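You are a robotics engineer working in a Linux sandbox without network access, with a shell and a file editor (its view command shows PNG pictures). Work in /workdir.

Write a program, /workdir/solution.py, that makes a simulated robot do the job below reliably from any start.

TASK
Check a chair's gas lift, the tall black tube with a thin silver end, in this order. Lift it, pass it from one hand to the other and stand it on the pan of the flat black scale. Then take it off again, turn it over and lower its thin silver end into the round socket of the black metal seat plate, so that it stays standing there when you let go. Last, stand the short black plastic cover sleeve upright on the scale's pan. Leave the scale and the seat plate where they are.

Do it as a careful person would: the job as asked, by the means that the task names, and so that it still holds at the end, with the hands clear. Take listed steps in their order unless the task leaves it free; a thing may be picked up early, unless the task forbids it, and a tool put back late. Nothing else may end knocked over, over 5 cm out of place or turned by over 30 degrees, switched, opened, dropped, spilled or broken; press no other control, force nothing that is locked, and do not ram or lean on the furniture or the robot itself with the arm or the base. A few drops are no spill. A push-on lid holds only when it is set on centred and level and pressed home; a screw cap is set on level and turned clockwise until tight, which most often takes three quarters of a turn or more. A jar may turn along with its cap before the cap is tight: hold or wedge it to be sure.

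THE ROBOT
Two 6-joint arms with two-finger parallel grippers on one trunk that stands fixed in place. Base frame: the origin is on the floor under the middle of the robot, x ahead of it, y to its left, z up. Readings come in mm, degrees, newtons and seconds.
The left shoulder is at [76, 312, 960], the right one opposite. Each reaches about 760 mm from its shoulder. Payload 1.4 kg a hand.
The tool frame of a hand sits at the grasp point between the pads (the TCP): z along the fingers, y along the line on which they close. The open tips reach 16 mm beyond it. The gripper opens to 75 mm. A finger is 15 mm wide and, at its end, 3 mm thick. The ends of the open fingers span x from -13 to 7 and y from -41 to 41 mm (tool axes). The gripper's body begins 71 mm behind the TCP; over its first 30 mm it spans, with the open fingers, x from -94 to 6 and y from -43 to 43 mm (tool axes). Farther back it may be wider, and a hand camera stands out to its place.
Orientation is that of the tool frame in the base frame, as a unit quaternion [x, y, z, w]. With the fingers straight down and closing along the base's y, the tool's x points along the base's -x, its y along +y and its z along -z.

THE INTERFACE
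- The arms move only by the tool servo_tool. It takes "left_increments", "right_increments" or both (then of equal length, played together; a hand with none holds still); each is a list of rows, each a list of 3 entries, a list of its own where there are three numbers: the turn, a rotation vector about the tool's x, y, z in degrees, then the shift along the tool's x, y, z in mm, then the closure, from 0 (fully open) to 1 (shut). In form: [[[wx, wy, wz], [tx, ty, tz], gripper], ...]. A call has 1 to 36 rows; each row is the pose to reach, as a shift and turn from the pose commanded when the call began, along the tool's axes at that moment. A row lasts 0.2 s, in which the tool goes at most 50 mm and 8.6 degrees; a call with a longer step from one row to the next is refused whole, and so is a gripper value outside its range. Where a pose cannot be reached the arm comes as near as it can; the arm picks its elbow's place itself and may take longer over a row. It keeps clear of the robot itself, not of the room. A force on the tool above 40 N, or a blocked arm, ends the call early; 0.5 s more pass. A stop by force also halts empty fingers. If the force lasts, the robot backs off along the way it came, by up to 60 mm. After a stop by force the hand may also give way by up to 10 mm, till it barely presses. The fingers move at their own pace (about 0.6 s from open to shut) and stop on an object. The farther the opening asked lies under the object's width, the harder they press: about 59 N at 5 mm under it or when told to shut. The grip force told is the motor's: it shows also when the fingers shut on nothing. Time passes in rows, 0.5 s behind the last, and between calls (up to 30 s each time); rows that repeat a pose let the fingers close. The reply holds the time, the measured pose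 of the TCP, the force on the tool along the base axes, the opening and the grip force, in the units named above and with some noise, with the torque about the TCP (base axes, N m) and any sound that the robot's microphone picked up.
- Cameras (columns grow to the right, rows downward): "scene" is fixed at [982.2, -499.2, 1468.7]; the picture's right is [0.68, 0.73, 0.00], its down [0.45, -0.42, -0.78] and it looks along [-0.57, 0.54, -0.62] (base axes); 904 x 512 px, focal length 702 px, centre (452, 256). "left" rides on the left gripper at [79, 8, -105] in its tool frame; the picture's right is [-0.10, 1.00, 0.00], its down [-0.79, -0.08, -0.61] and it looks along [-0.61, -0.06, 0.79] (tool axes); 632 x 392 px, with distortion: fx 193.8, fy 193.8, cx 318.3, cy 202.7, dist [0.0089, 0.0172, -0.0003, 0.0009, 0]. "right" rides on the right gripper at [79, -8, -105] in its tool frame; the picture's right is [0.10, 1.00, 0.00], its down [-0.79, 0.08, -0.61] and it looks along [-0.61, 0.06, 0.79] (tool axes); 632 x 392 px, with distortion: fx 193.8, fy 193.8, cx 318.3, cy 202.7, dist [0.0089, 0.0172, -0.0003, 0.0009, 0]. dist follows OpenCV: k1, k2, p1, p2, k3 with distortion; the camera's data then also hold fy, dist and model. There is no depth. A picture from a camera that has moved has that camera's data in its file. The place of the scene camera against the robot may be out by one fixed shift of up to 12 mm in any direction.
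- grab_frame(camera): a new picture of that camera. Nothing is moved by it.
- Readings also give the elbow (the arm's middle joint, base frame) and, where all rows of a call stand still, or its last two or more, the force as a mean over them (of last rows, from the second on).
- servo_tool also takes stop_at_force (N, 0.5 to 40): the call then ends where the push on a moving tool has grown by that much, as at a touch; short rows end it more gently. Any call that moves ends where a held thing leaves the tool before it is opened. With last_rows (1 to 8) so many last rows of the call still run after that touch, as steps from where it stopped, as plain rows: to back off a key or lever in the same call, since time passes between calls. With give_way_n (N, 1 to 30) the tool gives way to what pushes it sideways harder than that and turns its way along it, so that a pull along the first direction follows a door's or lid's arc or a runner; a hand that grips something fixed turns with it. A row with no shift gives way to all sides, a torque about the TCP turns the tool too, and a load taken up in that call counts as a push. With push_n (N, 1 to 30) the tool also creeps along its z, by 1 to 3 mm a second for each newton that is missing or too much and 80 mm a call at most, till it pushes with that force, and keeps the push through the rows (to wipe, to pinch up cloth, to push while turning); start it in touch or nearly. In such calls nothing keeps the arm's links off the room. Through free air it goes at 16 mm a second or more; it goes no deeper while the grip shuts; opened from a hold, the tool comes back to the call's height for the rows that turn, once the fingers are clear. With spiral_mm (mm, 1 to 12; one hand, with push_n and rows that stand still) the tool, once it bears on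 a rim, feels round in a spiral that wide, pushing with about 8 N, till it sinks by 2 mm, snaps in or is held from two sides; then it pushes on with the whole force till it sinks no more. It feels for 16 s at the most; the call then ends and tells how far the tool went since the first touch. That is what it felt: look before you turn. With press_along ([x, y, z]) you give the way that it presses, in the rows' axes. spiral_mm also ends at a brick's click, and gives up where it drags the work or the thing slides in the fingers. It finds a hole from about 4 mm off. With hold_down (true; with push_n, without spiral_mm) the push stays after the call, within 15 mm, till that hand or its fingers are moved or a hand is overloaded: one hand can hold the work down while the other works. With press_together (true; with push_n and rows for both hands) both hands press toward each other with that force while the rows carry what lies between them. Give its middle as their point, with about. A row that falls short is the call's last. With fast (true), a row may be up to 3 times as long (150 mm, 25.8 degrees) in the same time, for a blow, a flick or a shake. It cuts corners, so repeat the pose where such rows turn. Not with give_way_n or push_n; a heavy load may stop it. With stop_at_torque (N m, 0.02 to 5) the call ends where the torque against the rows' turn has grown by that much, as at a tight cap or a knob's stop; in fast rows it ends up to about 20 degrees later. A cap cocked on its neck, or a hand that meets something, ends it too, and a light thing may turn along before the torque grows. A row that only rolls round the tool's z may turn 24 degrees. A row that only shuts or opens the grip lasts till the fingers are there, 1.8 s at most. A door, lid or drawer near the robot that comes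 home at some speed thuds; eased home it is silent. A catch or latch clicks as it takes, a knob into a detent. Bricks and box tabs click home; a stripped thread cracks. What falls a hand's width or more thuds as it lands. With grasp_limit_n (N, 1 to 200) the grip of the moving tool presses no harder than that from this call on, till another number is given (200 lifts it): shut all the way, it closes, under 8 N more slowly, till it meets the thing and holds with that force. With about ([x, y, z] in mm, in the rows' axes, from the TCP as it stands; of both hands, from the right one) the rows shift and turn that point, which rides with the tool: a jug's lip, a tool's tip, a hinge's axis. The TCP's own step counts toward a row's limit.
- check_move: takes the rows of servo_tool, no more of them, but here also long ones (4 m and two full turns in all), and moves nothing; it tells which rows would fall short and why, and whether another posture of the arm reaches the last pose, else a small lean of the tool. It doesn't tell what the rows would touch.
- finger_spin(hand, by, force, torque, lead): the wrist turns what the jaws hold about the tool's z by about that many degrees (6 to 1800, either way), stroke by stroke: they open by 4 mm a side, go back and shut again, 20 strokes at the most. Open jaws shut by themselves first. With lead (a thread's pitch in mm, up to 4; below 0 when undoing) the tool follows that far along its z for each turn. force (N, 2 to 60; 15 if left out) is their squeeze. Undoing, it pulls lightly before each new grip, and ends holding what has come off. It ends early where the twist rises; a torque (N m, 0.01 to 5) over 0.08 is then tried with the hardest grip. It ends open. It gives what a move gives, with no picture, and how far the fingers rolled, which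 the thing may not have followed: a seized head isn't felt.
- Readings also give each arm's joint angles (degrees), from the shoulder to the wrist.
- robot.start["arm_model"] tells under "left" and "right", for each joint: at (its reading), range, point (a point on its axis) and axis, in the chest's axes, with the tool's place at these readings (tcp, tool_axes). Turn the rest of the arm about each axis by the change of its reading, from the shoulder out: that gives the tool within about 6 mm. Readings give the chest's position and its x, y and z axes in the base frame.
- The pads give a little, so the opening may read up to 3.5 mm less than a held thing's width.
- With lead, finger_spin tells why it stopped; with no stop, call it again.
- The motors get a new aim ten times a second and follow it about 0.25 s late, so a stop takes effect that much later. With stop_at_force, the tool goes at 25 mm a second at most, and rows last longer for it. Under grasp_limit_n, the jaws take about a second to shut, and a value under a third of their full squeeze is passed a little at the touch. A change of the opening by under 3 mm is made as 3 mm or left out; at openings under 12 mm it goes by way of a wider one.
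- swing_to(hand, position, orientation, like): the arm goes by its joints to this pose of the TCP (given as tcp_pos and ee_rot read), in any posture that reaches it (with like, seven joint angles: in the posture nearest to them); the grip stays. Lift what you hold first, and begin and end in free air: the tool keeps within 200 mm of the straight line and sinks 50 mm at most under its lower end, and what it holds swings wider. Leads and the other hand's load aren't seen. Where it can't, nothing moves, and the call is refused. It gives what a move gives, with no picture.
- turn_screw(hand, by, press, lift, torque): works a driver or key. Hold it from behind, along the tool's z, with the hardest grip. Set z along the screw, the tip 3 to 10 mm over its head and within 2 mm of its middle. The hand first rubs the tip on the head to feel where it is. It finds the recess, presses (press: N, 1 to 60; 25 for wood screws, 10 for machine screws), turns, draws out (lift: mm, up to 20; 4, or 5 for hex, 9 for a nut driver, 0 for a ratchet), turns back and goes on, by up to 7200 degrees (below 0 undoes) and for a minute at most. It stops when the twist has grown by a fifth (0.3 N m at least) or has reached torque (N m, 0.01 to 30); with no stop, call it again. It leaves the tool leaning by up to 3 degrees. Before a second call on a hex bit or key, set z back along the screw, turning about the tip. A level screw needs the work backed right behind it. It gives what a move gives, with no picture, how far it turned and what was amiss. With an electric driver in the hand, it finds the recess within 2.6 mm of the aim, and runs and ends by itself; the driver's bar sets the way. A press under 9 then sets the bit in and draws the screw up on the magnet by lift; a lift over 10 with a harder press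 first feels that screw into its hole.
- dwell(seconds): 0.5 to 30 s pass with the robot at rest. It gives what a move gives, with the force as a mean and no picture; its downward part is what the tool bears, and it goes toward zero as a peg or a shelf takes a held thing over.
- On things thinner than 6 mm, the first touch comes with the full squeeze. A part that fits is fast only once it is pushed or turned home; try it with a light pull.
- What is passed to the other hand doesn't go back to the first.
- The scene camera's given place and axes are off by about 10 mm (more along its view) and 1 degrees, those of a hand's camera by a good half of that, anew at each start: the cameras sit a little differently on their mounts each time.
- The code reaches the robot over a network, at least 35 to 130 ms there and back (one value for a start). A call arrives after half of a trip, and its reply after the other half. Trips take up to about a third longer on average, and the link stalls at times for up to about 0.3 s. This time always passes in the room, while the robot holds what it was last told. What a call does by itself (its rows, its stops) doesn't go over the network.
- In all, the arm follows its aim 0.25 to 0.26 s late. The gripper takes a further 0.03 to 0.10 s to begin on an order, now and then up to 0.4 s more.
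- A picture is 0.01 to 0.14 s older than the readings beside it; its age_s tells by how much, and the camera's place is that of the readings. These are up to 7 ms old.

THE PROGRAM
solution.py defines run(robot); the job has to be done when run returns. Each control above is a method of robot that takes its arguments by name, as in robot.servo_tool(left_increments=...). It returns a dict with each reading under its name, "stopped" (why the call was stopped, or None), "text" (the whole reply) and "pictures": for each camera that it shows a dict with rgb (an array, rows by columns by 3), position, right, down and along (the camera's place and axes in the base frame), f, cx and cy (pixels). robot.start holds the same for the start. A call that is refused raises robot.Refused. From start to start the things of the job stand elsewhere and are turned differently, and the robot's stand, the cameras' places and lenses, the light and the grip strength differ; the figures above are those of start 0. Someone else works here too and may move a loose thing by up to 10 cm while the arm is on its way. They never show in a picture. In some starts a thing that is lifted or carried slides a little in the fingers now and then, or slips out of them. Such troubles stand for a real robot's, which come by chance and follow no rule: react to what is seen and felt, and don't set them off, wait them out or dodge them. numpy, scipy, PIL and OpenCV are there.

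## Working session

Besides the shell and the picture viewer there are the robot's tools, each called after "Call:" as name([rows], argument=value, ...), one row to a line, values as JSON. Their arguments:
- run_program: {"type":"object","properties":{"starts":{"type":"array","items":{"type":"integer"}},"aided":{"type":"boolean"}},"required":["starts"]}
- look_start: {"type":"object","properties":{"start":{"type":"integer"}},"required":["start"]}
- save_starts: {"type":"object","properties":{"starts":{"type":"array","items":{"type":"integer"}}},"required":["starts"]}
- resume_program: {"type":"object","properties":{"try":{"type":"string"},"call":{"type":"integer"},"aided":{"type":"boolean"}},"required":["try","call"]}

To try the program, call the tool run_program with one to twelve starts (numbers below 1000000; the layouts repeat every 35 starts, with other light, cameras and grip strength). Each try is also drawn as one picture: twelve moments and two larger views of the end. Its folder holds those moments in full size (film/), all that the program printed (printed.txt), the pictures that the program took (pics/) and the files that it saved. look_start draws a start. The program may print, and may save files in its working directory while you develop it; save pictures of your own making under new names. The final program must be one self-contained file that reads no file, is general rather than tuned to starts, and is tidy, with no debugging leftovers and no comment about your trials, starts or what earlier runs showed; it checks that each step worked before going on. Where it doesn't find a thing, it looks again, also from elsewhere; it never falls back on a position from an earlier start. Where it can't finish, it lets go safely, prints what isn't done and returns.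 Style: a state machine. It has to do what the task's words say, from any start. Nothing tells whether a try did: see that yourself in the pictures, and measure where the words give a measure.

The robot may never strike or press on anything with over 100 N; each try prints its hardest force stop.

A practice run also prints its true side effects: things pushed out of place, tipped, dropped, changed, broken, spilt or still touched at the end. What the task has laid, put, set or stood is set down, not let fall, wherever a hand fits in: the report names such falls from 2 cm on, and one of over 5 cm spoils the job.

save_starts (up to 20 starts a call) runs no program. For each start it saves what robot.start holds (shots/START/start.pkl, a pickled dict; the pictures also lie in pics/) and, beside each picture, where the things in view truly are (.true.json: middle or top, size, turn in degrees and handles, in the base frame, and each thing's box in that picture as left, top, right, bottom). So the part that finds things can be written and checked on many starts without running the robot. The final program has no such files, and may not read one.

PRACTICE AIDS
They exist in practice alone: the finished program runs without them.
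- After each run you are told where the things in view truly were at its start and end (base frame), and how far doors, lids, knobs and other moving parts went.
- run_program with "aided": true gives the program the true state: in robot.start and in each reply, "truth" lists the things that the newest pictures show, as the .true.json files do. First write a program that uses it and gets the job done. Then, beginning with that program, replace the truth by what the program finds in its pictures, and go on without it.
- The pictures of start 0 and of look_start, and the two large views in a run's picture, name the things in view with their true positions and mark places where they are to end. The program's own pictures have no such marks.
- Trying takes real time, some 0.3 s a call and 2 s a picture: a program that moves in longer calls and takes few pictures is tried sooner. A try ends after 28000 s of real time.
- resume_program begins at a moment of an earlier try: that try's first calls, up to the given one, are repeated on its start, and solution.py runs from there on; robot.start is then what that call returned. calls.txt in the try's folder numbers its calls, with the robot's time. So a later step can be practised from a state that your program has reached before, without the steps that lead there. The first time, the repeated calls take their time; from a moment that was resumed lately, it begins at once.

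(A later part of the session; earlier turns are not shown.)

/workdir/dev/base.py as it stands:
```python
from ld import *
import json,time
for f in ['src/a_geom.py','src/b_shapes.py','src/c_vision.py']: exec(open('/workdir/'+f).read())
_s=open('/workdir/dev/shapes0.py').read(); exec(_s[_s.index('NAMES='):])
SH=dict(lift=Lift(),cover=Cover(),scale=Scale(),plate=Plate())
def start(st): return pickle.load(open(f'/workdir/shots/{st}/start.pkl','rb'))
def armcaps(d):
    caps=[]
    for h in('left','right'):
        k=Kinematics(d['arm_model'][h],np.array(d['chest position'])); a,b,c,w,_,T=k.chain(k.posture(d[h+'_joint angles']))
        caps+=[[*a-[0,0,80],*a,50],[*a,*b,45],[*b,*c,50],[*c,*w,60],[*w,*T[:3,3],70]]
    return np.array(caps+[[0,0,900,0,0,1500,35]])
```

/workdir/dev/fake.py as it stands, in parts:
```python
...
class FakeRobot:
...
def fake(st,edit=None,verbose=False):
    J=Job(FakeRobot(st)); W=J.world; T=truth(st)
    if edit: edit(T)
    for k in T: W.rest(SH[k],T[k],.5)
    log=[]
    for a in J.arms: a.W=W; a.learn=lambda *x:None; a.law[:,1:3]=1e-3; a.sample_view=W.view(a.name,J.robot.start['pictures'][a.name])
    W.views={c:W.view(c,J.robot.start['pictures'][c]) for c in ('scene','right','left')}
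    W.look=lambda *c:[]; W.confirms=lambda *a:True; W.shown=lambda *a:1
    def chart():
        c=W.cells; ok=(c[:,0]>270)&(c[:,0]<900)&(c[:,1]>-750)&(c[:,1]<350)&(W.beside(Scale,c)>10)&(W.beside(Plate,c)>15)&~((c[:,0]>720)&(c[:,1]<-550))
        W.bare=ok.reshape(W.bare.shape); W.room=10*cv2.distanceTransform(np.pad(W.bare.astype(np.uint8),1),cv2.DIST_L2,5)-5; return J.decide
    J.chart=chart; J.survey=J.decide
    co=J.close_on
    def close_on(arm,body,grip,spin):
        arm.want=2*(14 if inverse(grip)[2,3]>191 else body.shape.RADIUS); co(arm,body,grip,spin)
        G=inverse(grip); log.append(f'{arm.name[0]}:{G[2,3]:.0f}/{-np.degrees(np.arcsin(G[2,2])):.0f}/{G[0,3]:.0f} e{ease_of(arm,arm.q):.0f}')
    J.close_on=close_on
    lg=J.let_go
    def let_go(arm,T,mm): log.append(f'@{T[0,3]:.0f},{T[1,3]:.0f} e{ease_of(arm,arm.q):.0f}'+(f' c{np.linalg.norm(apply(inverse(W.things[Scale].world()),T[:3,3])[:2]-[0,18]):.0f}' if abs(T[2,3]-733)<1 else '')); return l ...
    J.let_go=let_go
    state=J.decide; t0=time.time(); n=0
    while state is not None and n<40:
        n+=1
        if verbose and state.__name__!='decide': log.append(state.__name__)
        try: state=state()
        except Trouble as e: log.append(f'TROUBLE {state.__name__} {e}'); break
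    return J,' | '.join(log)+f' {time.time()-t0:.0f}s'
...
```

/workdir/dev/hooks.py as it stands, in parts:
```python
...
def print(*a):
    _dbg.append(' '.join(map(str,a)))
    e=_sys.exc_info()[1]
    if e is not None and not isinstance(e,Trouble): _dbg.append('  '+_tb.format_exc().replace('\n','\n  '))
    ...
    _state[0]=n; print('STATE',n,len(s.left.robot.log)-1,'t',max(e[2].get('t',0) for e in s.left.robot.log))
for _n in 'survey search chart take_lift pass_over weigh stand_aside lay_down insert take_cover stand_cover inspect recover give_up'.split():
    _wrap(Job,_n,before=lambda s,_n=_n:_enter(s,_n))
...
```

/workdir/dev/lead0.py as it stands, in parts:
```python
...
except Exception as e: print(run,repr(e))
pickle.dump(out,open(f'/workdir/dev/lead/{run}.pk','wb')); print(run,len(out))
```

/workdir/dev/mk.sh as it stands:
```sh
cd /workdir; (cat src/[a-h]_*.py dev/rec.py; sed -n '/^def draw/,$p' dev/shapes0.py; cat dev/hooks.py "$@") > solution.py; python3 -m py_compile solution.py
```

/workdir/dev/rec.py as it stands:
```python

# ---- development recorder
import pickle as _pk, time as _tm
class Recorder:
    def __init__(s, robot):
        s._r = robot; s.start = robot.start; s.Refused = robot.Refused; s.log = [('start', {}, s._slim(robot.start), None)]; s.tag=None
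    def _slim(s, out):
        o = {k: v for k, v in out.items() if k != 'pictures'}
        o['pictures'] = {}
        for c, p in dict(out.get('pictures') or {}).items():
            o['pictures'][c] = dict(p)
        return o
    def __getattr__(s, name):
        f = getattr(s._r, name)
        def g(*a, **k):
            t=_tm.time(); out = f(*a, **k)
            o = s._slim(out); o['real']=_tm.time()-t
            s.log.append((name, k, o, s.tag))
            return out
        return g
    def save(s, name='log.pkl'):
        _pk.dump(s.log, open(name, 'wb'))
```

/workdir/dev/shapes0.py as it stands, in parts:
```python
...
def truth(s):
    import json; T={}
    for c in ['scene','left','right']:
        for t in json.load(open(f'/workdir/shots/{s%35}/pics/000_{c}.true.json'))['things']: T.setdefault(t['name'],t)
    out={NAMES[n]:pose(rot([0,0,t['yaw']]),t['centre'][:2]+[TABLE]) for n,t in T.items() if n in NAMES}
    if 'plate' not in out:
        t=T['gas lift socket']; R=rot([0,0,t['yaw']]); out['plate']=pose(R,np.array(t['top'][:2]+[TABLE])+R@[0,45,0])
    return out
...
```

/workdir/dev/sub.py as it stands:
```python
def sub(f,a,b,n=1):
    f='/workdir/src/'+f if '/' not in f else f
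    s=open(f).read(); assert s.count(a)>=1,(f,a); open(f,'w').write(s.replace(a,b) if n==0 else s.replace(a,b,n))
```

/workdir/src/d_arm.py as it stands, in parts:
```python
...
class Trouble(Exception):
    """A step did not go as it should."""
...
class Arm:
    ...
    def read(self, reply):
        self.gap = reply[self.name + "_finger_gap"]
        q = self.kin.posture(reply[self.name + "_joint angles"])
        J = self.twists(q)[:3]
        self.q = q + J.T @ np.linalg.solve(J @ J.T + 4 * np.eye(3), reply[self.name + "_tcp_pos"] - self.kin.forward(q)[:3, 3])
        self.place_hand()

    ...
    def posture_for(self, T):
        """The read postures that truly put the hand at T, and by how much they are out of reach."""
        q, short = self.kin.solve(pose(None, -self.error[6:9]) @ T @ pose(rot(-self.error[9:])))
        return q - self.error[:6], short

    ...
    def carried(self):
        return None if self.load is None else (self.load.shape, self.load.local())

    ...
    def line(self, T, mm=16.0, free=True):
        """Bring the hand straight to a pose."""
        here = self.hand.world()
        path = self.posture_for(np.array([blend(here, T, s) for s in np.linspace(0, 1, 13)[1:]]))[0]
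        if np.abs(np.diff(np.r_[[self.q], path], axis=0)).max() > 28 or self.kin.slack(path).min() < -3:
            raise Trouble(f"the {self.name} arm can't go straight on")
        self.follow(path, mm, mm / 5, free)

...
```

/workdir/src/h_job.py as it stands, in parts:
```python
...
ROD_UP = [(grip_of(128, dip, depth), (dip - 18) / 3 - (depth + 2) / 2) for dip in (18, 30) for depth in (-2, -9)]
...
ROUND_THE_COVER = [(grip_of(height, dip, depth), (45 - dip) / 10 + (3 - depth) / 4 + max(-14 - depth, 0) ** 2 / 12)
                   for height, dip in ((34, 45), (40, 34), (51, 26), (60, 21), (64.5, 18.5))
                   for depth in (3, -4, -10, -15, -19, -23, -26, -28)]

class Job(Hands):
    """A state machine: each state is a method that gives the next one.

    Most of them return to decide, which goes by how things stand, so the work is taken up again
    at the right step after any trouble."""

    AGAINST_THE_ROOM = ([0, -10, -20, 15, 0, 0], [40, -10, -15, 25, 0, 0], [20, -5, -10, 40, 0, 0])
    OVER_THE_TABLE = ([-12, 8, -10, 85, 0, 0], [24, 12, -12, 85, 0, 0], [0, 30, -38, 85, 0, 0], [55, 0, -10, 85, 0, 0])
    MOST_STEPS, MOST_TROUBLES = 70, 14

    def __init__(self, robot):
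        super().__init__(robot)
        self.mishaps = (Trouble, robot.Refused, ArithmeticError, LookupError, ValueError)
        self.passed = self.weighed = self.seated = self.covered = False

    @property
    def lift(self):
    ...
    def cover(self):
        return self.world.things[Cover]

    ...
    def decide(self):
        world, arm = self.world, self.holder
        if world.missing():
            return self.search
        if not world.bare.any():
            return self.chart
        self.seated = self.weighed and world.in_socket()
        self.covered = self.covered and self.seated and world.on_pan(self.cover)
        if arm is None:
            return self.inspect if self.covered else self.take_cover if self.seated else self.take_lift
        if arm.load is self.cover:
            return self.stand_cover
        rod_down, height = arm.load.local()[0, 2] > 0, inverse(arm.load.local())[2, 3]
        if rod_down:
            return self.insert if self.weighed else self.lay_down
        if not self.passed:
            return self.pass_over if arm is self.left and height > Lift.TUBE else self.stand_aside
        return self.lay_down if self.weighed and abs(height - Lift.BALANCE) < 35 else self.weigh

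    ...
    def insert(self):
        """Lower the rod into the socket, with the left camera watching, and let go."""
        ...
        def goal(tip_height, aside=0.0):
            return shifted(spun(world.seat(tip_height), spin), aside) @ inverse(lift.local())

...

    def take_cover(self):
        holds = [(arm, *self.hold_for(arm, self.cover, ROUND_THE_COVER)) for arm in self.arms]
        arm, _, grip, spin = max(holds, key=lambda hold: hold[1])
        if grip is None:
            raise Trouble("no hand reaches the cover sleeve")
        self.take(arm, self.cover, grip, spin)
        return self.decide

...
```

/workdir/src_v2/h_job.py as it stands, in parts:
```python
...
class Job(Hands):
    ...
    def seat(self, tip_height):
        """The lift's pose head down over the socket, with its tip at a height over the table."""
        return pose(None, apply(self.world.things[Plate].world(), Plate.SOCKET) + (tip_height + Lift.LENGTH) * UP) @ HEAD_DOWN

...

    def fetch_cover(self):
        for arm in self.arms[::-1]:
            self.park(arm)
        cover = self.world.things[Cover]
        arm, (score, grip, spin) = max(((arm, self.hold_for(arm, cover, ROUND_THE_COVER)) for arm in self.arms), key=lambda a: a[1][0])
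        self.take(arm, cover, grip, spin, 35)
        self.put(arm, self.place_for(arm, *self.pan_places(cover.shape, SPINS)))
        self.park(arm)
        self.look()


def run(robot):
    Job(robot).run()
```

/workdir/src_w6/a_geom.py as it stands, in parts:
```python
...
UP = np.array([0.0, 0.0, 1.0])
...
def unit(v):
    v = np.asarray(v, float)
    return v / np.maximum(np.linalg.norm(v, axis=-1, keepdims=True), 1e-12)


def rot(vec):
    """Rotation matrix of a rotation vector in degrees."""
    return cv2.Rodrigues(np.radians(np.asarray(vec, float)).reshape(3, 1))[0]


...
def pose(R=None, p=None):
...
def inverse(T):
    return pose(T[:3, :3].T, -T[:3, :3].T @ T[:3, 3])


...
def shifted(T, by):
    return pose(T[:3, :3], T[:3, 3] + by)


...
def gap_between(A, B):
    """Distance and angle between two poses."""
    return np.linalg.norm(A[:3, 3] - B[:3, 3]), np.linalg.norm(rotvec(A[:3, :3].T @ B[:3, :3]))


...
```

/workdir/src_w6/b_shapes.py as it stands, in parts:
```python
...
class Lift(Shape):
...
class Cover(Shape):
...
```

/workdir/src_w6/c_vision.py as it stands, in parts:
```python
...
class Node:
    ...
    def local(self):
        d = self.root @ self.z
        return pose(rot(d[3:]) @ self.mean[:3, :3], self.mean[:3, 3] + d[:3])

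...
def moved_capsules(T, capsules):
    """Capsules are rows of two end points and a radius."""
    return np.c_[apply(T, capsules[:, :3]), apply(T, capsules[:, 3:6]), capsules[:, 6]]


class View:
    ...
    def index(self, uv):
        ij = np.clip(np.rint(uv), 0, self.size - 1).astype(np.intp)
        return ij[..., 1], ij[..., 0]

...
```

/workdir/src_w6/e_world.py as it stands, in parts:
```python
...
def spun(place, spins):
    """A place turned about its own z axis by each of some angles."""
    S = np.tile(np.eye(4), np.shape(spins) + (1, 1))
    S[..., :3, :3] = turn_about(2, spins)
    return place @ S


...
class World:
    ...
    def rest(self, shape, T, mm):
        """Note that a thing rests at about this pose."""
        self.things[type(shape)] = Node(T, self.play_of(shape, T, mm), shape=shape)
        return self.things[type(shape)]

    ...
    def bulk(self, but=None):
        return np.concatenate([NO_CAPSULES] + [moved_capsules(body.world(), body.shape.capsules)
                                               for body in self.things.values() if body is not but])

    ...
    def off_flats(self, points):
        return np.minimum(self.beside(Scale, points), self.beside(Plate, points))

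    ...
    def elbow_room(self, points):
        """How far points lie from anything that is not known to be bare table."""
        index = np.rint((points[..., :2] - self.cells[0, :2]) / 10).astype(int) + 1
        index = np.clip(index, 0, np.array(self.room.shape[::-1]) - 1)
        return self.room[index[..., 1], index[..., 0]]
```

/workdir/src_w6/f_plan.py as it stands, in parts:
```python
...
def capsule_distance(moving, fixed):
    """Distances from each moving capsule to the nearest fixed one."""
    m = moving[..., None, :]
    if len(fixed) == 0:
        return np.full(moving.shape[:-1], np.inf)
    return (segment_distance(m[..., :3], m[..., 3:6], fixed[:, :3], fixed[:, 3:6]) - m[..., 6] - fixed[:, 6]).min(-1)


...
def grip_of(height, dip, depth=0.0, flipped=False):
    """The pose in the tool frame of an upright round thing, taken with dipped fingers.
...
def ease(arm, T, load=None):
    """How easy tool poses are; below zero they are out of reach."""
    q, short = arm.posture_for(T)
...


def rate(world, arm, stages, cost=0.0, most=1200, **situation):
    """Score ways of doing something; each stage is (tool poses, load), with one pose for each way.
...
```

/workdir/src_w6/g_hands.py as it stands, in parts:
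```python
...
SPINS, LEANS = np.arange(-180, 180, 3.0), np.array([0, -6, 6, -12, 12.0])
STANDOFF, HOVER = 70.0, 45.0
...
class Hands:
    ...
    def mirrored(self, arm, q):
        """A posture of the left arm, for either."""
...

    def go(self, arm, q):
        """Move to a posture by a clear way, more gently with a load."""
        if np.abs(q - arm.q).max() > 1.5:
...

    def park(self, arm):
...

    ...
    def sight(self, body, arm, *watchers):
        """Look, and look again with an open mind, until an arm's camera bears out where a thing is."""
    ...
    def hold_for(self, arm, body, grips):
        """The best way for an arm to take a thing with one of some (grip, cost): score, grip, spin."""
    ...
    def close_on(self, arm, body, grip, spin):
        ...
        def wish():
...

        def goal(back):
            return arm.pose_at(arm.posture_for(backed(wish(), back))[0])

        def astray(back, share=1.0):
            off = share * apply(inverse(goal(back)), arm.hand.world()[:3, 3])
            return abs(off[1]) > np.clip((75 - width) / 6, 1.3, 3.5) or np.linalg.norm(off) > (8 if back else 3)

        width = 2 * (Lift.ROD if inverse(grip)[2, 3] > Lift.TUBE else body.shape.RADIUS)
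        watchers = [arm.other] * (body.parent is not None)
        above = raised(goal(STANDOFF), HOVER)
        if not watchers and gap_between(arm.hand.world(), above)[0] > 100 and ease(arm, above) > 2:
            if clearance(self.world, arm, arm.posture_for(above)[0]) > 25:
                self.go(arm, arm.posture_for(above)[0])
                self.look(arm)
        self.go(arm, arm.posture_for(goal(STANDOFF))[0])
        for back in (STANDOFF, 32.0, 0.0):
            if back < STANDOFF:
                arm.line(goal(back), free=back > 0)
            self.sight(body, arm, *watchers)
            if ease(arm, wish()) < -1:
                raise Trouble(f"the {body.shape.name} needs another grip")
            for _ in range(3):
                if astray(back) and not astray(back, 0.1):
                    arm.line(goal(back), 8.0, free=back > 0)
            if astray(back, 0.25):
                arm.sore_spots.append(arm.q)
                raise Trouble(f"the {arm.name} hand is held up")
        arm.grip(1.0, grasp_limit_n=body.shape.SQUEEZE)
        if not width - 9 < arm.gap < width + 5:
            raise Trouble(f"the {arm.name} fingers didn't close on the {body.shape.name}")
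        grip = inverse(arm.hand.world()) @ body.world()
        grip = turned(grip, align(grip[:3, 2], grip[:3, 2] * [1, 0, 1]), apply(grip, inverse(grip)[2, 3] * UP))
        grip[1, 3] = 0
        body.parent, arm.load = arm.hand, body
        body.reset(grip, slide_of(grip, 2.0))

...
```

View /tmp/a.png

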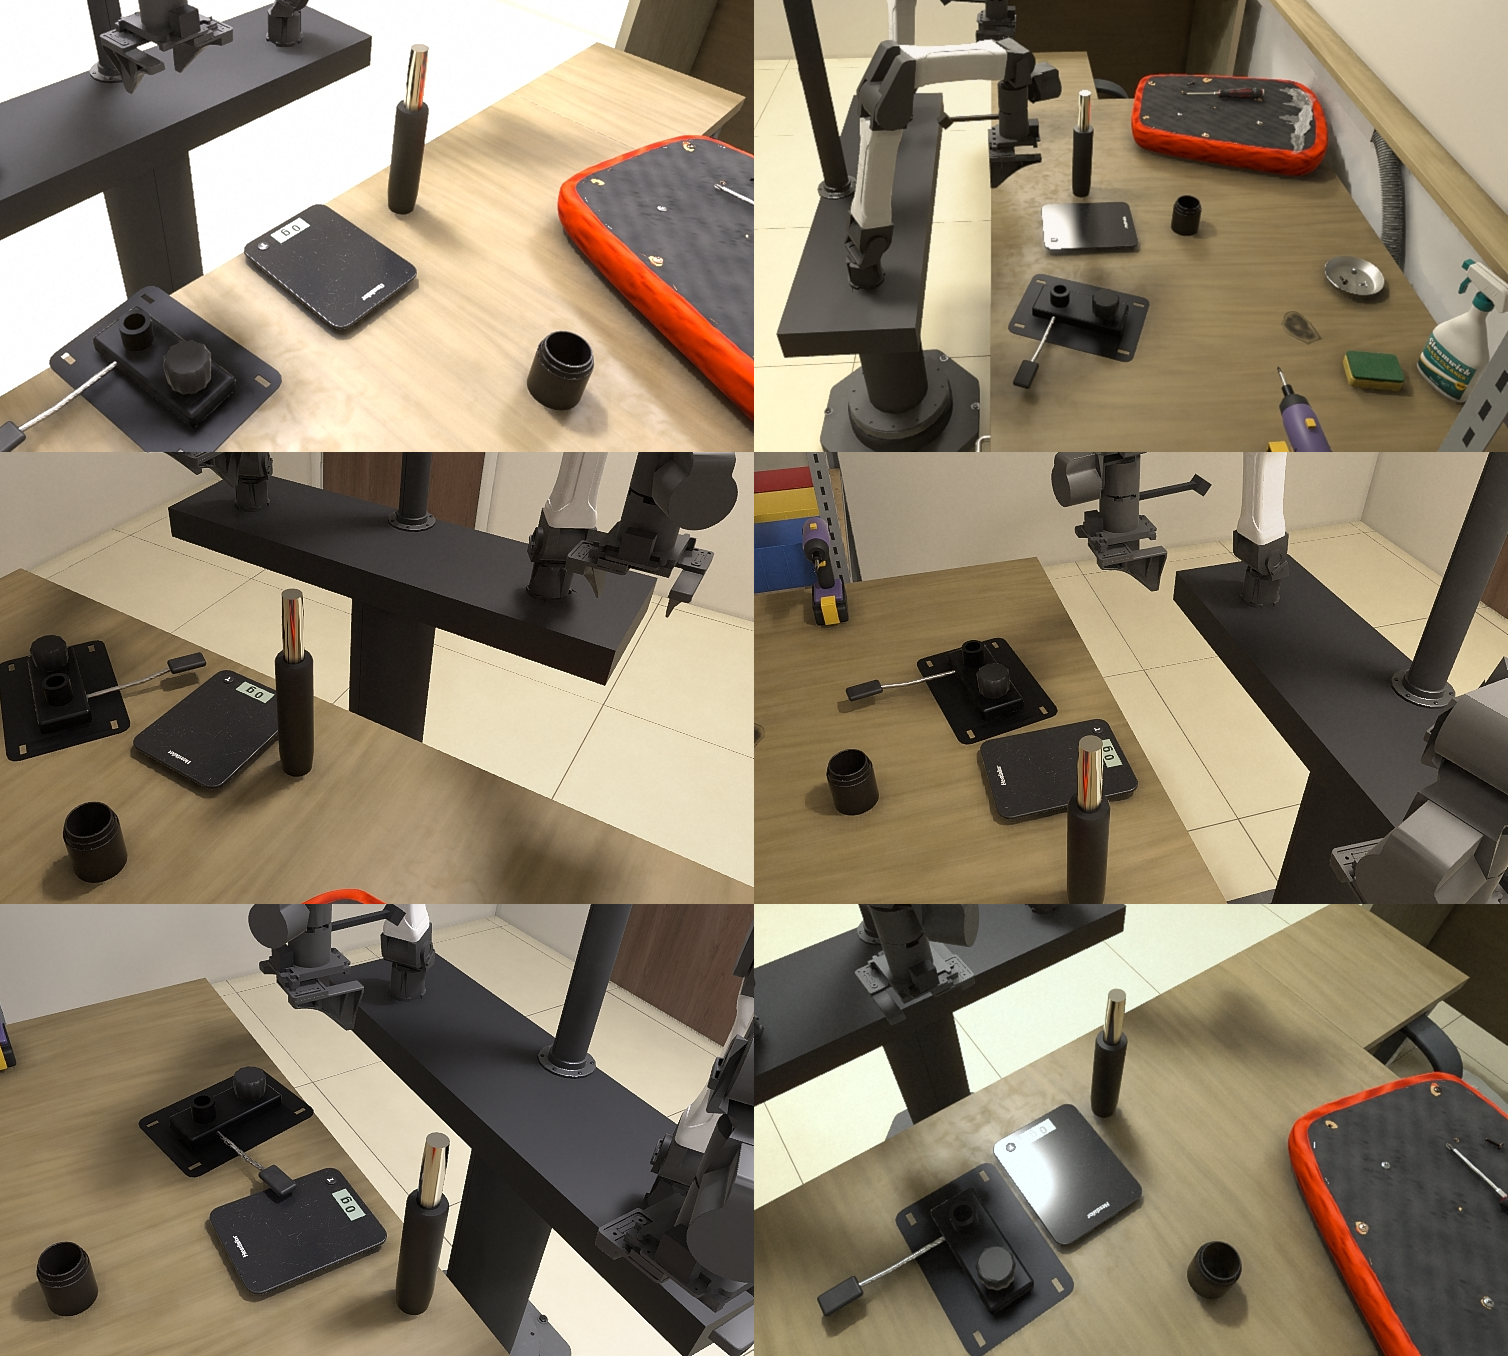

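```bash
cd /workdir; cat > /tmp/e.py <<'E'
import sys; sys.path.insert(0,'/workdir/dev')
from sub import sub
s=open('/workdir/src/g_hands.py').read()
a=s.index('        def astray(back, share=1.0):'); b=s.index('        width = 2 * (Lift.ROD')
s=s[:a]+'''        def come_to(back, lead=0.0):
            T = goal(back)
            arm.line(shifted(T, lead), free=back > 0)
            miss = (arm.hand.world() - T)[:3, 3]
            if np.linalg.norm(miss) > 20:
                arm.sore_spots.append(arm.q)
                raise Trouble(f"the {arm.name} hand is held up")
            self.sight(body, arm, *watchers)
            if ease(arm, wish()) < -1:
                raise Trouble(f"the {body.shape.name} needs another grip")
            return miss

'''+s[b:]
a=s.index('        for back in (STANDOFF, 32.0, 0.0):'); b=s.index('        arm.grip(1.0, grasp_limit_n')
s=s[:a]+'''        self.sight(body, arm, *watchers)
        come_to(32.0)
        lead = np.zeros(3)
        for tolerance in (3.5, 4.5, 6.0, 9.0):
            lead = np.clip(lead - 0.6 * come_to(0.0, lead), -5, 5)
            if gap_between(arm.hand.world(), goal(0.0))[0] < tolerance:
                break
            arm.line(goal(28.0))
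        else:
            arm.sore_spots.append(arm.q)
            raise Trouble(f"the {arm.name} hand doesn't come to rest at the {body.shape.name}")
'''+s[b:]
open('/workdir/src/g_hands.py','w').write(s)

sub('h_job.py','''        self.passed = self.weighed = self.seated = self.covered = False
''','''        self.passed = self.weighed = self.seated = self.covered = False
        self.fetchers = list(self.arms)
''')
sub('h_job.py','''        if not self.passed:
            return self.pass_over if''','''        if arm in self.fetchers:
            return self.fetch_cover
        if not self.passed:
            return self.pass_over if''')
sub('h_job.py','''    def take_cover(self):
        holds = [(arm, *self.hold_for(arm, self.cover, ROUND_THE_COVER)) for arm in self.arms]
        arm, _, grip, spin = max(holds, key=lambda hold: hold[1])
        if grip is None:''','''    def cover_hold(self):
        """The best way to take the cover sleeve once the lift is in the socket: arm, score, grip, spin."""
        lift = self.lift
        self.world.rest(lift.shape, self.world.seat(), 1)
        holds = [(arm, *self.hold_for(arm, self.cover, ROUND_THE_COVER)) for arm in self.arms]
        self.world.things[Lift] = lift
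        return max(holds, key=lambda hold: hold[1])

    def fetch_cover(self, pull=70.0):
        """Where the cover sleeve stands too far off for a sure grip, draw it nearer with the lift's foot."""
        arm, world, start = self.holder, self.world, self.cover.world()
        self.fetchers.remove(arm)
        outward = unit((start[:3, 3] - arm.kin.foot) * [1, 1, 0])
        end = shifted(start, -pull * outward)
        in_the_way = capsule_distance(moved_capsules(end, Cover.capsules), world.bulk(self.cover)).min() < 15
        if in_the_way or world.off_flats(end[None, :3, 3]).min() < 60 or self.cover_hold()[1] > SURE_HOLD:
            return self.decide

        def behind(cover, gap, height, lean, spin):
            foot = cover[:3, 3] + (Cover.RADIUS + Lift.RADIUS + 0.7 * lean + gap) * outward + height * UP
            return spun(pose(rot(lean * np.cross(outward, UP)), foot), spin) @ inverse(self.lift.local())

        ways, lever = [], abs(inverse(self.lift.local())[2, 3] - Lift.BALANCE)
        for lean in range(0, 33, 4):
            stages = [(behind(*place, lean, SPINS), arm.carried()) for place in ((start, 12, 105), (start, 12, 30), (end, 0, 30))]
            score = rate(world, arm, stages, lean * (lever + 30) / 400, skip=self.cover, other_q=self.mirrored(arm.other, self.PARKED))
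            ways.append((score.max(), lean, SPINS[score.argmax()]))
        score, *stance = max(ways)
        if score == -np.inf:
            return self.decide
        self.park(arm.other)
        self.go(arm, arm.posture_for(behind(start, 12, 105, *stance))[0])
        for height in (105, 30):
            arm.line(behind(self.cover.world(), 12, height, *stance))
            self.sight(self.lift, arm)
        end = shifted(self.cover.world(), -pull * outward)
        arm.line(behind(end, 0, 30, *stance), 6.0, free=False)
        arm.line(behind(end, 20, 115, *stance))
        self.sight(world.rest(self.cover.shape, end, 10), arm)
        return self.decide

    def take_cover(self):
        arm, _, grip, spin = self.cover_hold()
        if grip is None:''')
sub('h_job.py','''

class Job(Hands):''','''SURE_HOLD = -20.0


class Job(Hands):''')
sub('/workdir/dev/hooks.py','insert take_cover','insert fetch_cover take_cover')
E
python3 /tmp/e.py; cat > dev/t18.py <<'E'
from fake import *
for st in map(int,sys.argv[1:]):
    J=Job(FakeRobot(st)); W=J.world; T=truth(st)
    for k in T: W.rest(SH[k],T[k],.5)
    print(st,'hold %.0f'%J.cover_hold()[1])
    start_=J.cover.world()
    for arm,grips in ((J.left,[grip_of(235,d,6) for d in (40,28,18)]),(J.right,[ROD_UP[0][0]])):
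      outward=unit((start_[:3,3]-arm.kin.foot)*[1,1,0])
      for g in grips:
        row=''
        for lean in range(0,33,4):
            def behind(cover,gap,h):
                foot=cover[:3,3]+(58.1+.7*lean+gap)*outward+h*UP
                return spun(pose(rot(lean*np.cross(outward,UP)),foot),SPINS)@inverse(g)
            stages=[(behind(*p),(SH['lift'],g)) for p in ((start_,12,105),(start_,12,30))]
            row+=' %4.0f'%np.min([ease(arm,*s) for s in stages],axis=0).max()
        print('   ',arm.name[0],row)
E
cd dev; python3 t18.py 0 9 23 19 2 13 11 6
```

```text
0 hold -36
    l  -104  -90  -75  -61  -47  -33  -20   -7    5
    l   -81  -67  -54  -41  -28  -16   -5    6   12
    l   -64  -51  -39  -27  -16   -6    4   10   14
    r   -84  -76  -69  -62  -57  -53  -51  -49  -49
9 hold -inf
    l  -105  -90  -76  -62  -47  -34  -20   -8    5
    l   -81  -68  -54  -41  -28  -16   -5    6   12
    l   -64  -51  -39  -28  -17   -6    4   10   14
    r   -41  -33  -26  -19  -13  -10   -8   -6   -7
23 hold -27
    l  -102  -87  -73  -59  -44  -31  -17   -5    7
    l   -78  -65  -51  -38  -25  -13   -2    9   14
    l   -61  -48  -36  -24  -13   -3    7   12   15
    r   -43  -35  -28  -21  -16  -12  -10   -9   -9
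19 hold -26
    l  -152 -137 -123 -109  -95  -82  -69  -56  -45
    l  -129 -115 -102  -89  -77  -65  -54  -44  -35
    l  -112 -100  -88  -76  -66  -56  -47  -39  -32
    r   -40  -32  -25  -18  -12   -9   -7   -6   -6
2 hold -21
    l  -107  -93  -78  -64  -50  -36  -23  -10    2
    l   -84  -70  -57  -44  -31  -19   -7    4   11
    l   -67  -54  -42  -30  -19   -9    1    9   13
    r   -38  -30  -23  -16  -11   -7   -5   -4   -4
13 hold -23
    l   -97  -82  -68  -54  -40  -26  -13    0   11
    l   -73  -60  -46  -33  -20   -8    4   12   15
    l   -56  -43  -31  -20   -8    3   10   15   15
    r   -83  -75  -68  -62  -56  -53  -50  -49  -49
11 hold -24
    l  -103  -89  -75  -60  -46  -33  -19   -7    6
    l   -80  -66  -53  -40  -27  -15   -4    7   13
    l   -63  -50  -38  -26  -15   -5    5   11   15
    r   -19  -10   -3    4    9   11   12   13   12
6 hold -20
    l   -95  -80  -66  -52  -38  -24  -10    3   12
    l   -71  -58  -44  -31  -18   -6    6   13   15
    l   -54  -41  -29  -17   -6    5   11   15   15
    r   -54  -46  -39  -32  -27  -23  -21  -20  -20
```

```bash
cd /workdir; cat > dev/t18.py <<'E'
from fake import *
for st in map(int,sys.argv[1:]):
    J=Job(FakeRobot(st)); W=J.world; T=truth(st)
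    for k in T: W.rest(SH[k],T[k],.5)
    print(st)
    start_=J.cover.world()
    for arm,grips in ((J.left,[grip_of(235,d,6) for d in (40,28,18,10)]),(J.right,[ROD_UP[0][0]])):
      outward=unit((start_[:3,3]-arm.kin.foot)*[1,1,0]); side=np.cross(UP,outward)
      for g in grips:
        row=''
        for lean in range(0,33,4):
            def behind(r,s,h):
                foot=start_[:3,3]+(r+.56*lean)*outward+h*UP+s*side
                return spun(pose(rot(lean*np.cross(outward,UP)),foot),SPINS)@inverse(g)
            stages=[(behind(*p),(SH['lift'],g)) for p in ((-40,-80,90),(22,-75,30),(22,16,30),(-30,50,105))]
            row+=' %4.0f'%np.min([ease(arm,*s) for s in stages],axis=0).max()
        print('   ',arm.name[0],row)
E
cd dev; python3 t18.py 0 9 23 19 2 13 11 6
```

```text
0
    l   -70  -56  -41  -27  -13    0   11   15   15
    l   -48  -34  -21   -8    5   12   15   15   15
    l   -32  -19   -8    4   12   15   15   15   15
    l   -21  -10   -0    9   14   15   15   13   10
    r   -58  -51  -44  -38  -33  -30  -27  -25  -25
9
    l   -70  -56  -41  -27  -13   -0   11   15   15
    l   -48  -34  -21   -8    5   12   15   15   15
    l   -32  -20   -8    4   11   15   15   15   15
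    l   -22  -11   -0    9   14   15   15   13   10
    r   -15   -7   -1    6    9   11   13   11    7
23
    l   -67  -53  -38  -24  -10    4   13   15   15
    l   -45  -31  -18   -5    7   14   15   15   15
    l   -29  -17   -5    7   13   15   15   15   15
    l   -19   -8    3   11   15   15   15   13   10
    r   -17   -9   -3    4    8   10   11   10    7
19
    l  -119 -104  -90  -76  -62  -49  -37  -25  -14
    l   -97  -83  -70  -58  -46  -34  -24  -15   -7
    l   -81  -69  -57  -47  -36  -27  -19  -12   -7
    l   -71  -61  -50  -41  -33  -25  -19  -14  -10
    r   -14   -6    0    7   10   12   13   11    8
2
    l   -73  -58  -44  -30  -16   -3    9   15   15
    l   -50  -37  -24  -11    1   11   15   15   15
    l   -35  -22  -11    1   10   15   15   15   15
    l   -24  -13   -3    7   12   15   15   12    9
    r   -12   -5    2    8   11   13   14   11    8
13
    l   -62  -48  -34  -19   -5    8   15   15   15
    l   -40  -26  -13   -0   10   15   15   15   15
    l   -24  -12    0   10   15   15   15   15   15
    l   -14   -3    8   13   15   15   15   14    8
    r   -57  -50  -43  -37  -33  -29  -26  -25  -24
11
    l   -69  -55  -40  -26  -12    1   12   15   15
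    l   -47  -33  -20   -7    6   13   15   15   15
    l   -31  -18   -7    5   12   15   15   15   15
    l   -21  -10    1    9   14   15   15   13   10
    r     8   12   15   15   15   15   15   15   13
6
    l   -60  -46  -31  -17   -3    9   15   15   15
    l   -38  -24  -11    2   12   15   15   15   15
    l   -22   -9    3   11   15   15   15   15   15
    l   -11   -0    9   14   15   15   15   13    7
    r   -28  -21  -14   -8   -4    0    3    5    5
```

```bash
cd /workdir; cat > /tmp/e.py <<'E'
s=open('/workdir/src/h_job.py').read()
a=s.index('    def fetch_cover(self'); b=s.index('    def take_cover(self):')
s=s[:a]+'''    def fetch_cover(self):
        """Where the cover sleeve stands too far off for a sure grip, sweep it nearer with the lift's foot."""
        arm, world, lift = self.holder, self.world, self.lift
        self.fetchers.remove(arm)
        outward = unit((self.cover.world()[:3, 3] - arm.kin.foot) * [1, 1, 0])
        sides = np.cross(UP, outward) * [[1], [-1]]
        side = sides[world.elbow_room(self.cover.world()[:3, 3] + 120 * sides).argmax()]
        axes = np.array([outward, side, UP])
        end = shifted(self.cover.world(), SWEPT @ axes)
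        room = min(capsule_distance(moved_capsules(end, Cover.capsules), world.bulk(self.cover)).min(),
                   world.off_flats(end[None, :3, 3]).min() - Cover.RADIUS)
        if room < 25 or self.cover_hold()[1] > SURE_HOLD:
            return self.decide

        def hand_at(point, lean, spin):
            foot = self.cover.world()[:3, 3] + point @ axes + 0.56 * lean * outward
            return spun(pose(rot(lean * np.cross(outward, UP)), foot), spin) @ inverse(lift.local())

        stances, lever = [], abs(inverse(lift.local())[2, 3] - Lift.BALANCE)
        for lean in range(0, 33, 2):
            score = rate(world, arm, [(hand_at(point, lean, SPINS), arm.carried()) for point in SWEEP],
                         lean * (lever + 40) / 100, skip=self.cover, other_q=self.mirrored(arm.other, self.PARKED))
            stances.append((score.max(), lean, SPINS[score.argmax()]))
        score, *stance = max(stances)
        if score > -np.inf:
            self.park(arm.other)
            self.go(arm, arm.posture_for(hand_at(SWEEP[0], *stance))[0])
            for point in SWEEP[1:3]:
                self.sight(lift, arm)
                arm.line(hand_at(point, *stance), 10.0)
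            self.sight(lift, arm)
            for point in SWEEP[3:]:
                arm.line(hand_at(point, *stance), 8.0)
            self.sight(world.rest(self.cover.shape, end, 22), arm)
        return self.decide

'''+s[b:]
s=s.replace('''SURE_HOLD = -20.0
''','''SURE_HOLD = -20.0

# The way of the lift's foot round a far cover sleeve, and about where that leaves it: outward, sideways, up.
SWEEP = np.array([[-40.0, -90, 100], [10, -90, 35], [22, -72, 30], [22, 16, 30], [-20, 58, 30], [-25, 45, 110]])
SWEPT = np.array([-62.0, 75, 0])
''')
open('/workdir/src/h_job.py','w').write(s)
E
python3 /tmp/e.py; cat >> dev/t19.py <<'E'
from fake import *
for st in map(int,sys.argv[1:]): print(st,fake(st,verbose=True)[1],flush=True)
E
cd dev; sed -i 's/    lg=J.let_go/    fc=J.fetch_cover\n    def fetch_cover():\n        p=J.cover.world()[:2,3].copy(); a=J.holder; o=fc(); d=J.cover.world()[:2,3]-p\n        if d.any(): log.append(f"FETCH {a.name[0]} {d.round()} lean {angle_between(J.lift.world()[:3,2],UP):.0f}")\n        return o\n    J.fetch_cover=fetch_cover\n    lg=J.let_go/' fake.py; seq 0 34 | xargs -P 2 -n 1 python3 fake.py
```

```text
1 l:235/40/6 e32 | r:128/18/-2 e40 | @508,-88 e34 c0 | r:128/18/-2 e34 | @310,-266 e34 | r:112/-18/-2 e15 | @504,-388 e34 | l:51/26/-4 e14 | @508,-88 e31 c0 8s
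0 l:235/40/6 e43 | FETCH l [-79. -57.] lean 24 | r:128/18/-2 e39 | @472,40 e39 c0 | r:128/18/-2 e39 | @513,-474 e24 | r:112/-11/-2 e18 | @401,-254 e15 | l:51/26/-10 e13 | @472,40 e32 c0 11s
3 l:235/40/6 e32 | r:128/18/-2 e40 | @414,90 e38 c0 | r:128/18/-2 e38 | @539,-376 e22 | r:112/-18/-2 e17 | @397,-220 e18 | l:34/45/3 e26 | @414,90 e41 c0 6s
2 l:235/40/6 e34 | FETCH l [-88. -42.] lean 26 | r:128/18/-2 e42 | @458,11 e35 c0 | r:128/18/-2 e35 | @361,-670 e23 | r:112/-18/-2 e18 | @478,-269 e27 | r:40/34/3 e17 | @458,19 e38 c8 9s
5 l:235/40/6 e37 | r:128/18/-2 e43 | @458,-10 e33 c0 | r:128/18/-2 e33 | @410,-434 e20 | r:112/-18/-2 e19 | @468,-242 e25 | l:34/45/3 e17 | @444,-10 e36 c14 6s
4 l:235/40/6 e37 | r:128/18/-2 e41 | @491,-10 e37 c0 | r:128/18/-2 e37 | @358,-671 e18 | r:112/-18/-2 e18 | @459,-319 e24 | l:51/26/3 e14 | @491,-10 e38 c0 7s
6 l:235/40/6 e42 | r:128/18/-2 e37 | @493,40 e38 c0 | r:128/18/-2 e38 | @493,-534 e17 | r:112/-11/-2 e17 | @431,-276 e20 | l:60/21/-15 e6 | @493,40 e26 c0 11s
7 l:235/40/6 e43 | r:128/18/-2 e32 | @458,-101 e29 c0 | r:128/18/-2 e29 | @325,-281 e34 | r:112/-18/-2 e20 | @507,-414 e36 | r:51/26/-15 e10 | @458,-101 e24 c0 12s
8 l:235/40/6 e26 | r:128/18/-2 e35 | @489,-102 e31 c21 | r:128/18/-2 e31 | @493,-534 e17 | r:112/-11/-2 e17 | @575,-341 e36 | l:51/26/-10 e13 | @486,-96 e33 c27 6s
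10 l:235/40/6 e35 | r:128/18/-2 e36 | @534,-10 e38 c0 | r:128/18/-2 e38 | @502,-444 e24 | r:112/-11/-9 e18 | @434,-231 e21 | l:51/26/3 e14 | @534,-10 e34 c0 6s
9 l:235/40/6 e32 | FETCH l [-26.  94.] lean 24 | r:128/18/-2 e35 | @542,-10 e37 c0 | r:128/18/-2 e37 | @492,-494 e18 | r:112/-18/-2 e19 | @435,-271 e22 | l:51/26/-10 e12 | @542,-10 e34 c0 11s
12 l:235/40/6 e29 | r:128/18/-2 e30 | @563,40 e32 c0 | r:128/18/-2 e32 | @340,-276 e32 | r:112/-18/-2 e19 | @528,-288 e38 | l:51/26/-15 e9 | @563,40 e36 c0 7s
11 l:235/40/6 e42 | r:128/18/-2 e37 | FETCH r [-34. -91.] lean 6 | @493,40 e38 c0 | r:128/18/-2 e38 | @361,-670 e23 | r:112/-18/-2 e18 | @416,-256 e19 | r:51/26/-15 e16 | @493,40 e38 c0 11s
13 l:235/40/6 e40 | FETCH l [-42.  88.] lean 22 | r:128/18/-2 e33 | @540,40 e34 c0 | r:128/18/-2 e34 | @395,-331 e29 | r:112/-18/-2 e27 | @514,-145 e41 | l:51/26/3 e13 | @540,40 e36 c0 11s
14 l:235/40/6 e40 | r:128/18/-2 e35 | @467,-92 e29 c9 | r:128/18/-2 e29 | @358,-671 e18 | r:112/-18/-2 e18 | @476,-309 e26 | r:60/21/3 e14 | @480,-92 e25 c22 10s
15 l:235/40/6 e42 | r:128/18/-2 e38 | @521,-15 e39 c0 | r:128/18/-2 e39 | @370,-200 e37 | r:112/-11/-2 e40 | @774,-255 e16 | l:40/34/3 e19 | @522,-15 e32 c0 7s
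16 l:235/40/6 e41 | r:128/18/-2 e38 | @489,40 e39 c0 | r:128/18/-2 e39 | @361,-670 e23 | r:112/-18/-2 e18 | @482,-271 e27 | l:51/26/-4 e9 | @489,40 e35 c0 9s
17 l:235/40/6 e38 | r:128/18/-2 e40 | @500,-10 e38 c0 | r:128/18/-2 e38 | @503,-524 e18 | r:112/-11/-2 e16 | @386,-279 e11 | l:60/21/-15 e9 | @500,-10 e31 c0 10s
18 l:235/40/6 e38 | r:128/18/-2 e36 | @458,-65 e30 c0 | r:128/18/-2 e30 | @308,-721 e22 | r:112/-11/-2 e18 | @456,-336 e24 | r:40/34/3 e20 | @458,-65 e43 c0 12s
19 l:235/40/6 e31 | r:128/18/-2 e37 | FETCH r [-75.  62.] lean 18 | @508,-123 e32 c0 | r:128/18/-2 e32 | @360,-546 e23 | r:112/-18/-2 e32 | @567,-411 e41 | r:51/26/3 e9 | @508,-123 e33 c0 14s
20 l:235/40/6 e37 | r:128/18/-2 e37 | @492,40 e38 c0 | r:128/18/-2 e38 | @459,-446 e23 | r:112/-18/-2 e27 | @537,-175 e43 | l:60/21/3 e10 | @492,40 e30 c0 9s
21 l:235/40/6 e30 | r:128/18/-2 e31 | @408,-29 e29 c0 | r:128/18/-2 e29 | @390,-454 e19 | r:112/-18/-2 e14 | @495,-328 e30 | r:34/45/3 e18 | @408,-29 e41 c0 5s
22 l:235/40/6 e39 | r:128/18/-2 e39 | @458,-43 e31 c0 | r:128/18/-2 e31 | @439,-466 e22 | r:112/-11/-2 e29 | @501,-289 e28 | l:60/21/-15 e8 | @458,-43 e29 c0 10s
23 l:235/40/6 e35 | FETCH l [-87. -44.] lean 24 | r:128/18/-2 e40 | @508,-31 e37 c0 | r:128/18/-2 e37 | @400,-444 e20 | r:112/-18/-2 e17 | @596,-268 e39 | r:40/34/3 e14 | @508,-31 e36 c0 9s
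25 l:235/40/6 e38 | r:128/18/-2 e38 | @489,40 e39 c0 | r:128/18/-2 e39 | @361,-650 e24 | r:112/-18/-2 e21 | @383,-256 e16 | l:40/34/3 e14 | @489,40 e39 c0 7s
24 l:235/40/6 e34 | r:128/18/-2 e43 | @458,-4 e34 c0 | r:128/18/-2 e34 | @340,-200 e40 | r:112/-18/-2 e42 | @516,-362 e36 | r:51/26/3 e17 | @458,-4 e35 c0 9s
27 l:235/40/6 e39 | r:128/18/-2 e43 | @421,40 e34 c0 | r:128/18/-2 e34 | @459,-466 e20 | r:112/-18/-2 e26 | @466,-278 e25 | l:34/45/3 e20 | @421,40 e41 c0 4s
26 l:235/40/6 e38 | r:128/18/-2 e43 | @458,-5 e34 c0 | r:128/18/-2 e34 | @502,-484 e18 | r:112/-18/-2 e18 | @390,-312 e16 | l:51/26/-15 e10 | @458,-5 e33 c0 10s
28 l:235/40/6 e42 | r:128/18/-2 e37 | @426,-10 e30 c0 | r:128/18/-2 e30 | @503,-504 e21 | r:112/-11/-2 e18 | @448,-270 e22 | l:34/45/3 e17 | @426,-10 e37 c0 5s
30 l:235/40/6 e42 | r:128/18/-2 e40 | @457,40 e37 c0 | r:128/18/-2 e37 | @395,-391 e23 | r:112/-18/-2 e17 | @536,-247 e40 | l:51/26/-15 e9 | @457,40 e29 c0 8s
29 l:235/40/6 e38 | r:128/18/-2 e41 | @458,-27 e32 c0 | r:128/18/-2 e32 | @493,-534 e17 | r:112/-11/-2 e17 | @427,-251 e20 | r:34/45/-15 e15 | @458,-27 e39 c0 10s
31 l:235/40/6 e41 | r:128/18/-2 e43 | @458,-15 e33 c0 | r:128/18/-2 e33 | @482,-504 e17 | r:112/-18/-2 e20 | @474,-318 e26 | l:40/34/3 e20 | @458,-15 e38 c0 7s
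32 l:235/40/6 e35 | r:128/18/-2 e37 | @458,-56 e30 c0 | r:128/18/-2 e30 | @318,-711 e21 | r:112/-18/-2 e16 | @413,-341 e19 | r:34/45/3 e22 | @458,-56 e39 c0 8s
34 l:235/40/6 e42 | r:128/18/-2 e38 | @508,3 e39 c0 | r:128/18/-2 e39 | @350,-300 e33 | r:112/-18/-2 e24 | @544,-278 e42 | r:40/34/3 e17 | @508,3 e34 c0 7s
33 l:235/40/6 e36 | r:128/18/-2 e39 | @505,-10 e38 c0 | r:128/18/-2 e38 | @493,-534 e17 | r:112/-11/-2 e17 | @422,-263 e18 | r:51/26/-15 e23 | @505,-10 e38 c0 12s
```

```bash
cd /workdir; sh dev/mk.sh
```

```text
(no output)
```

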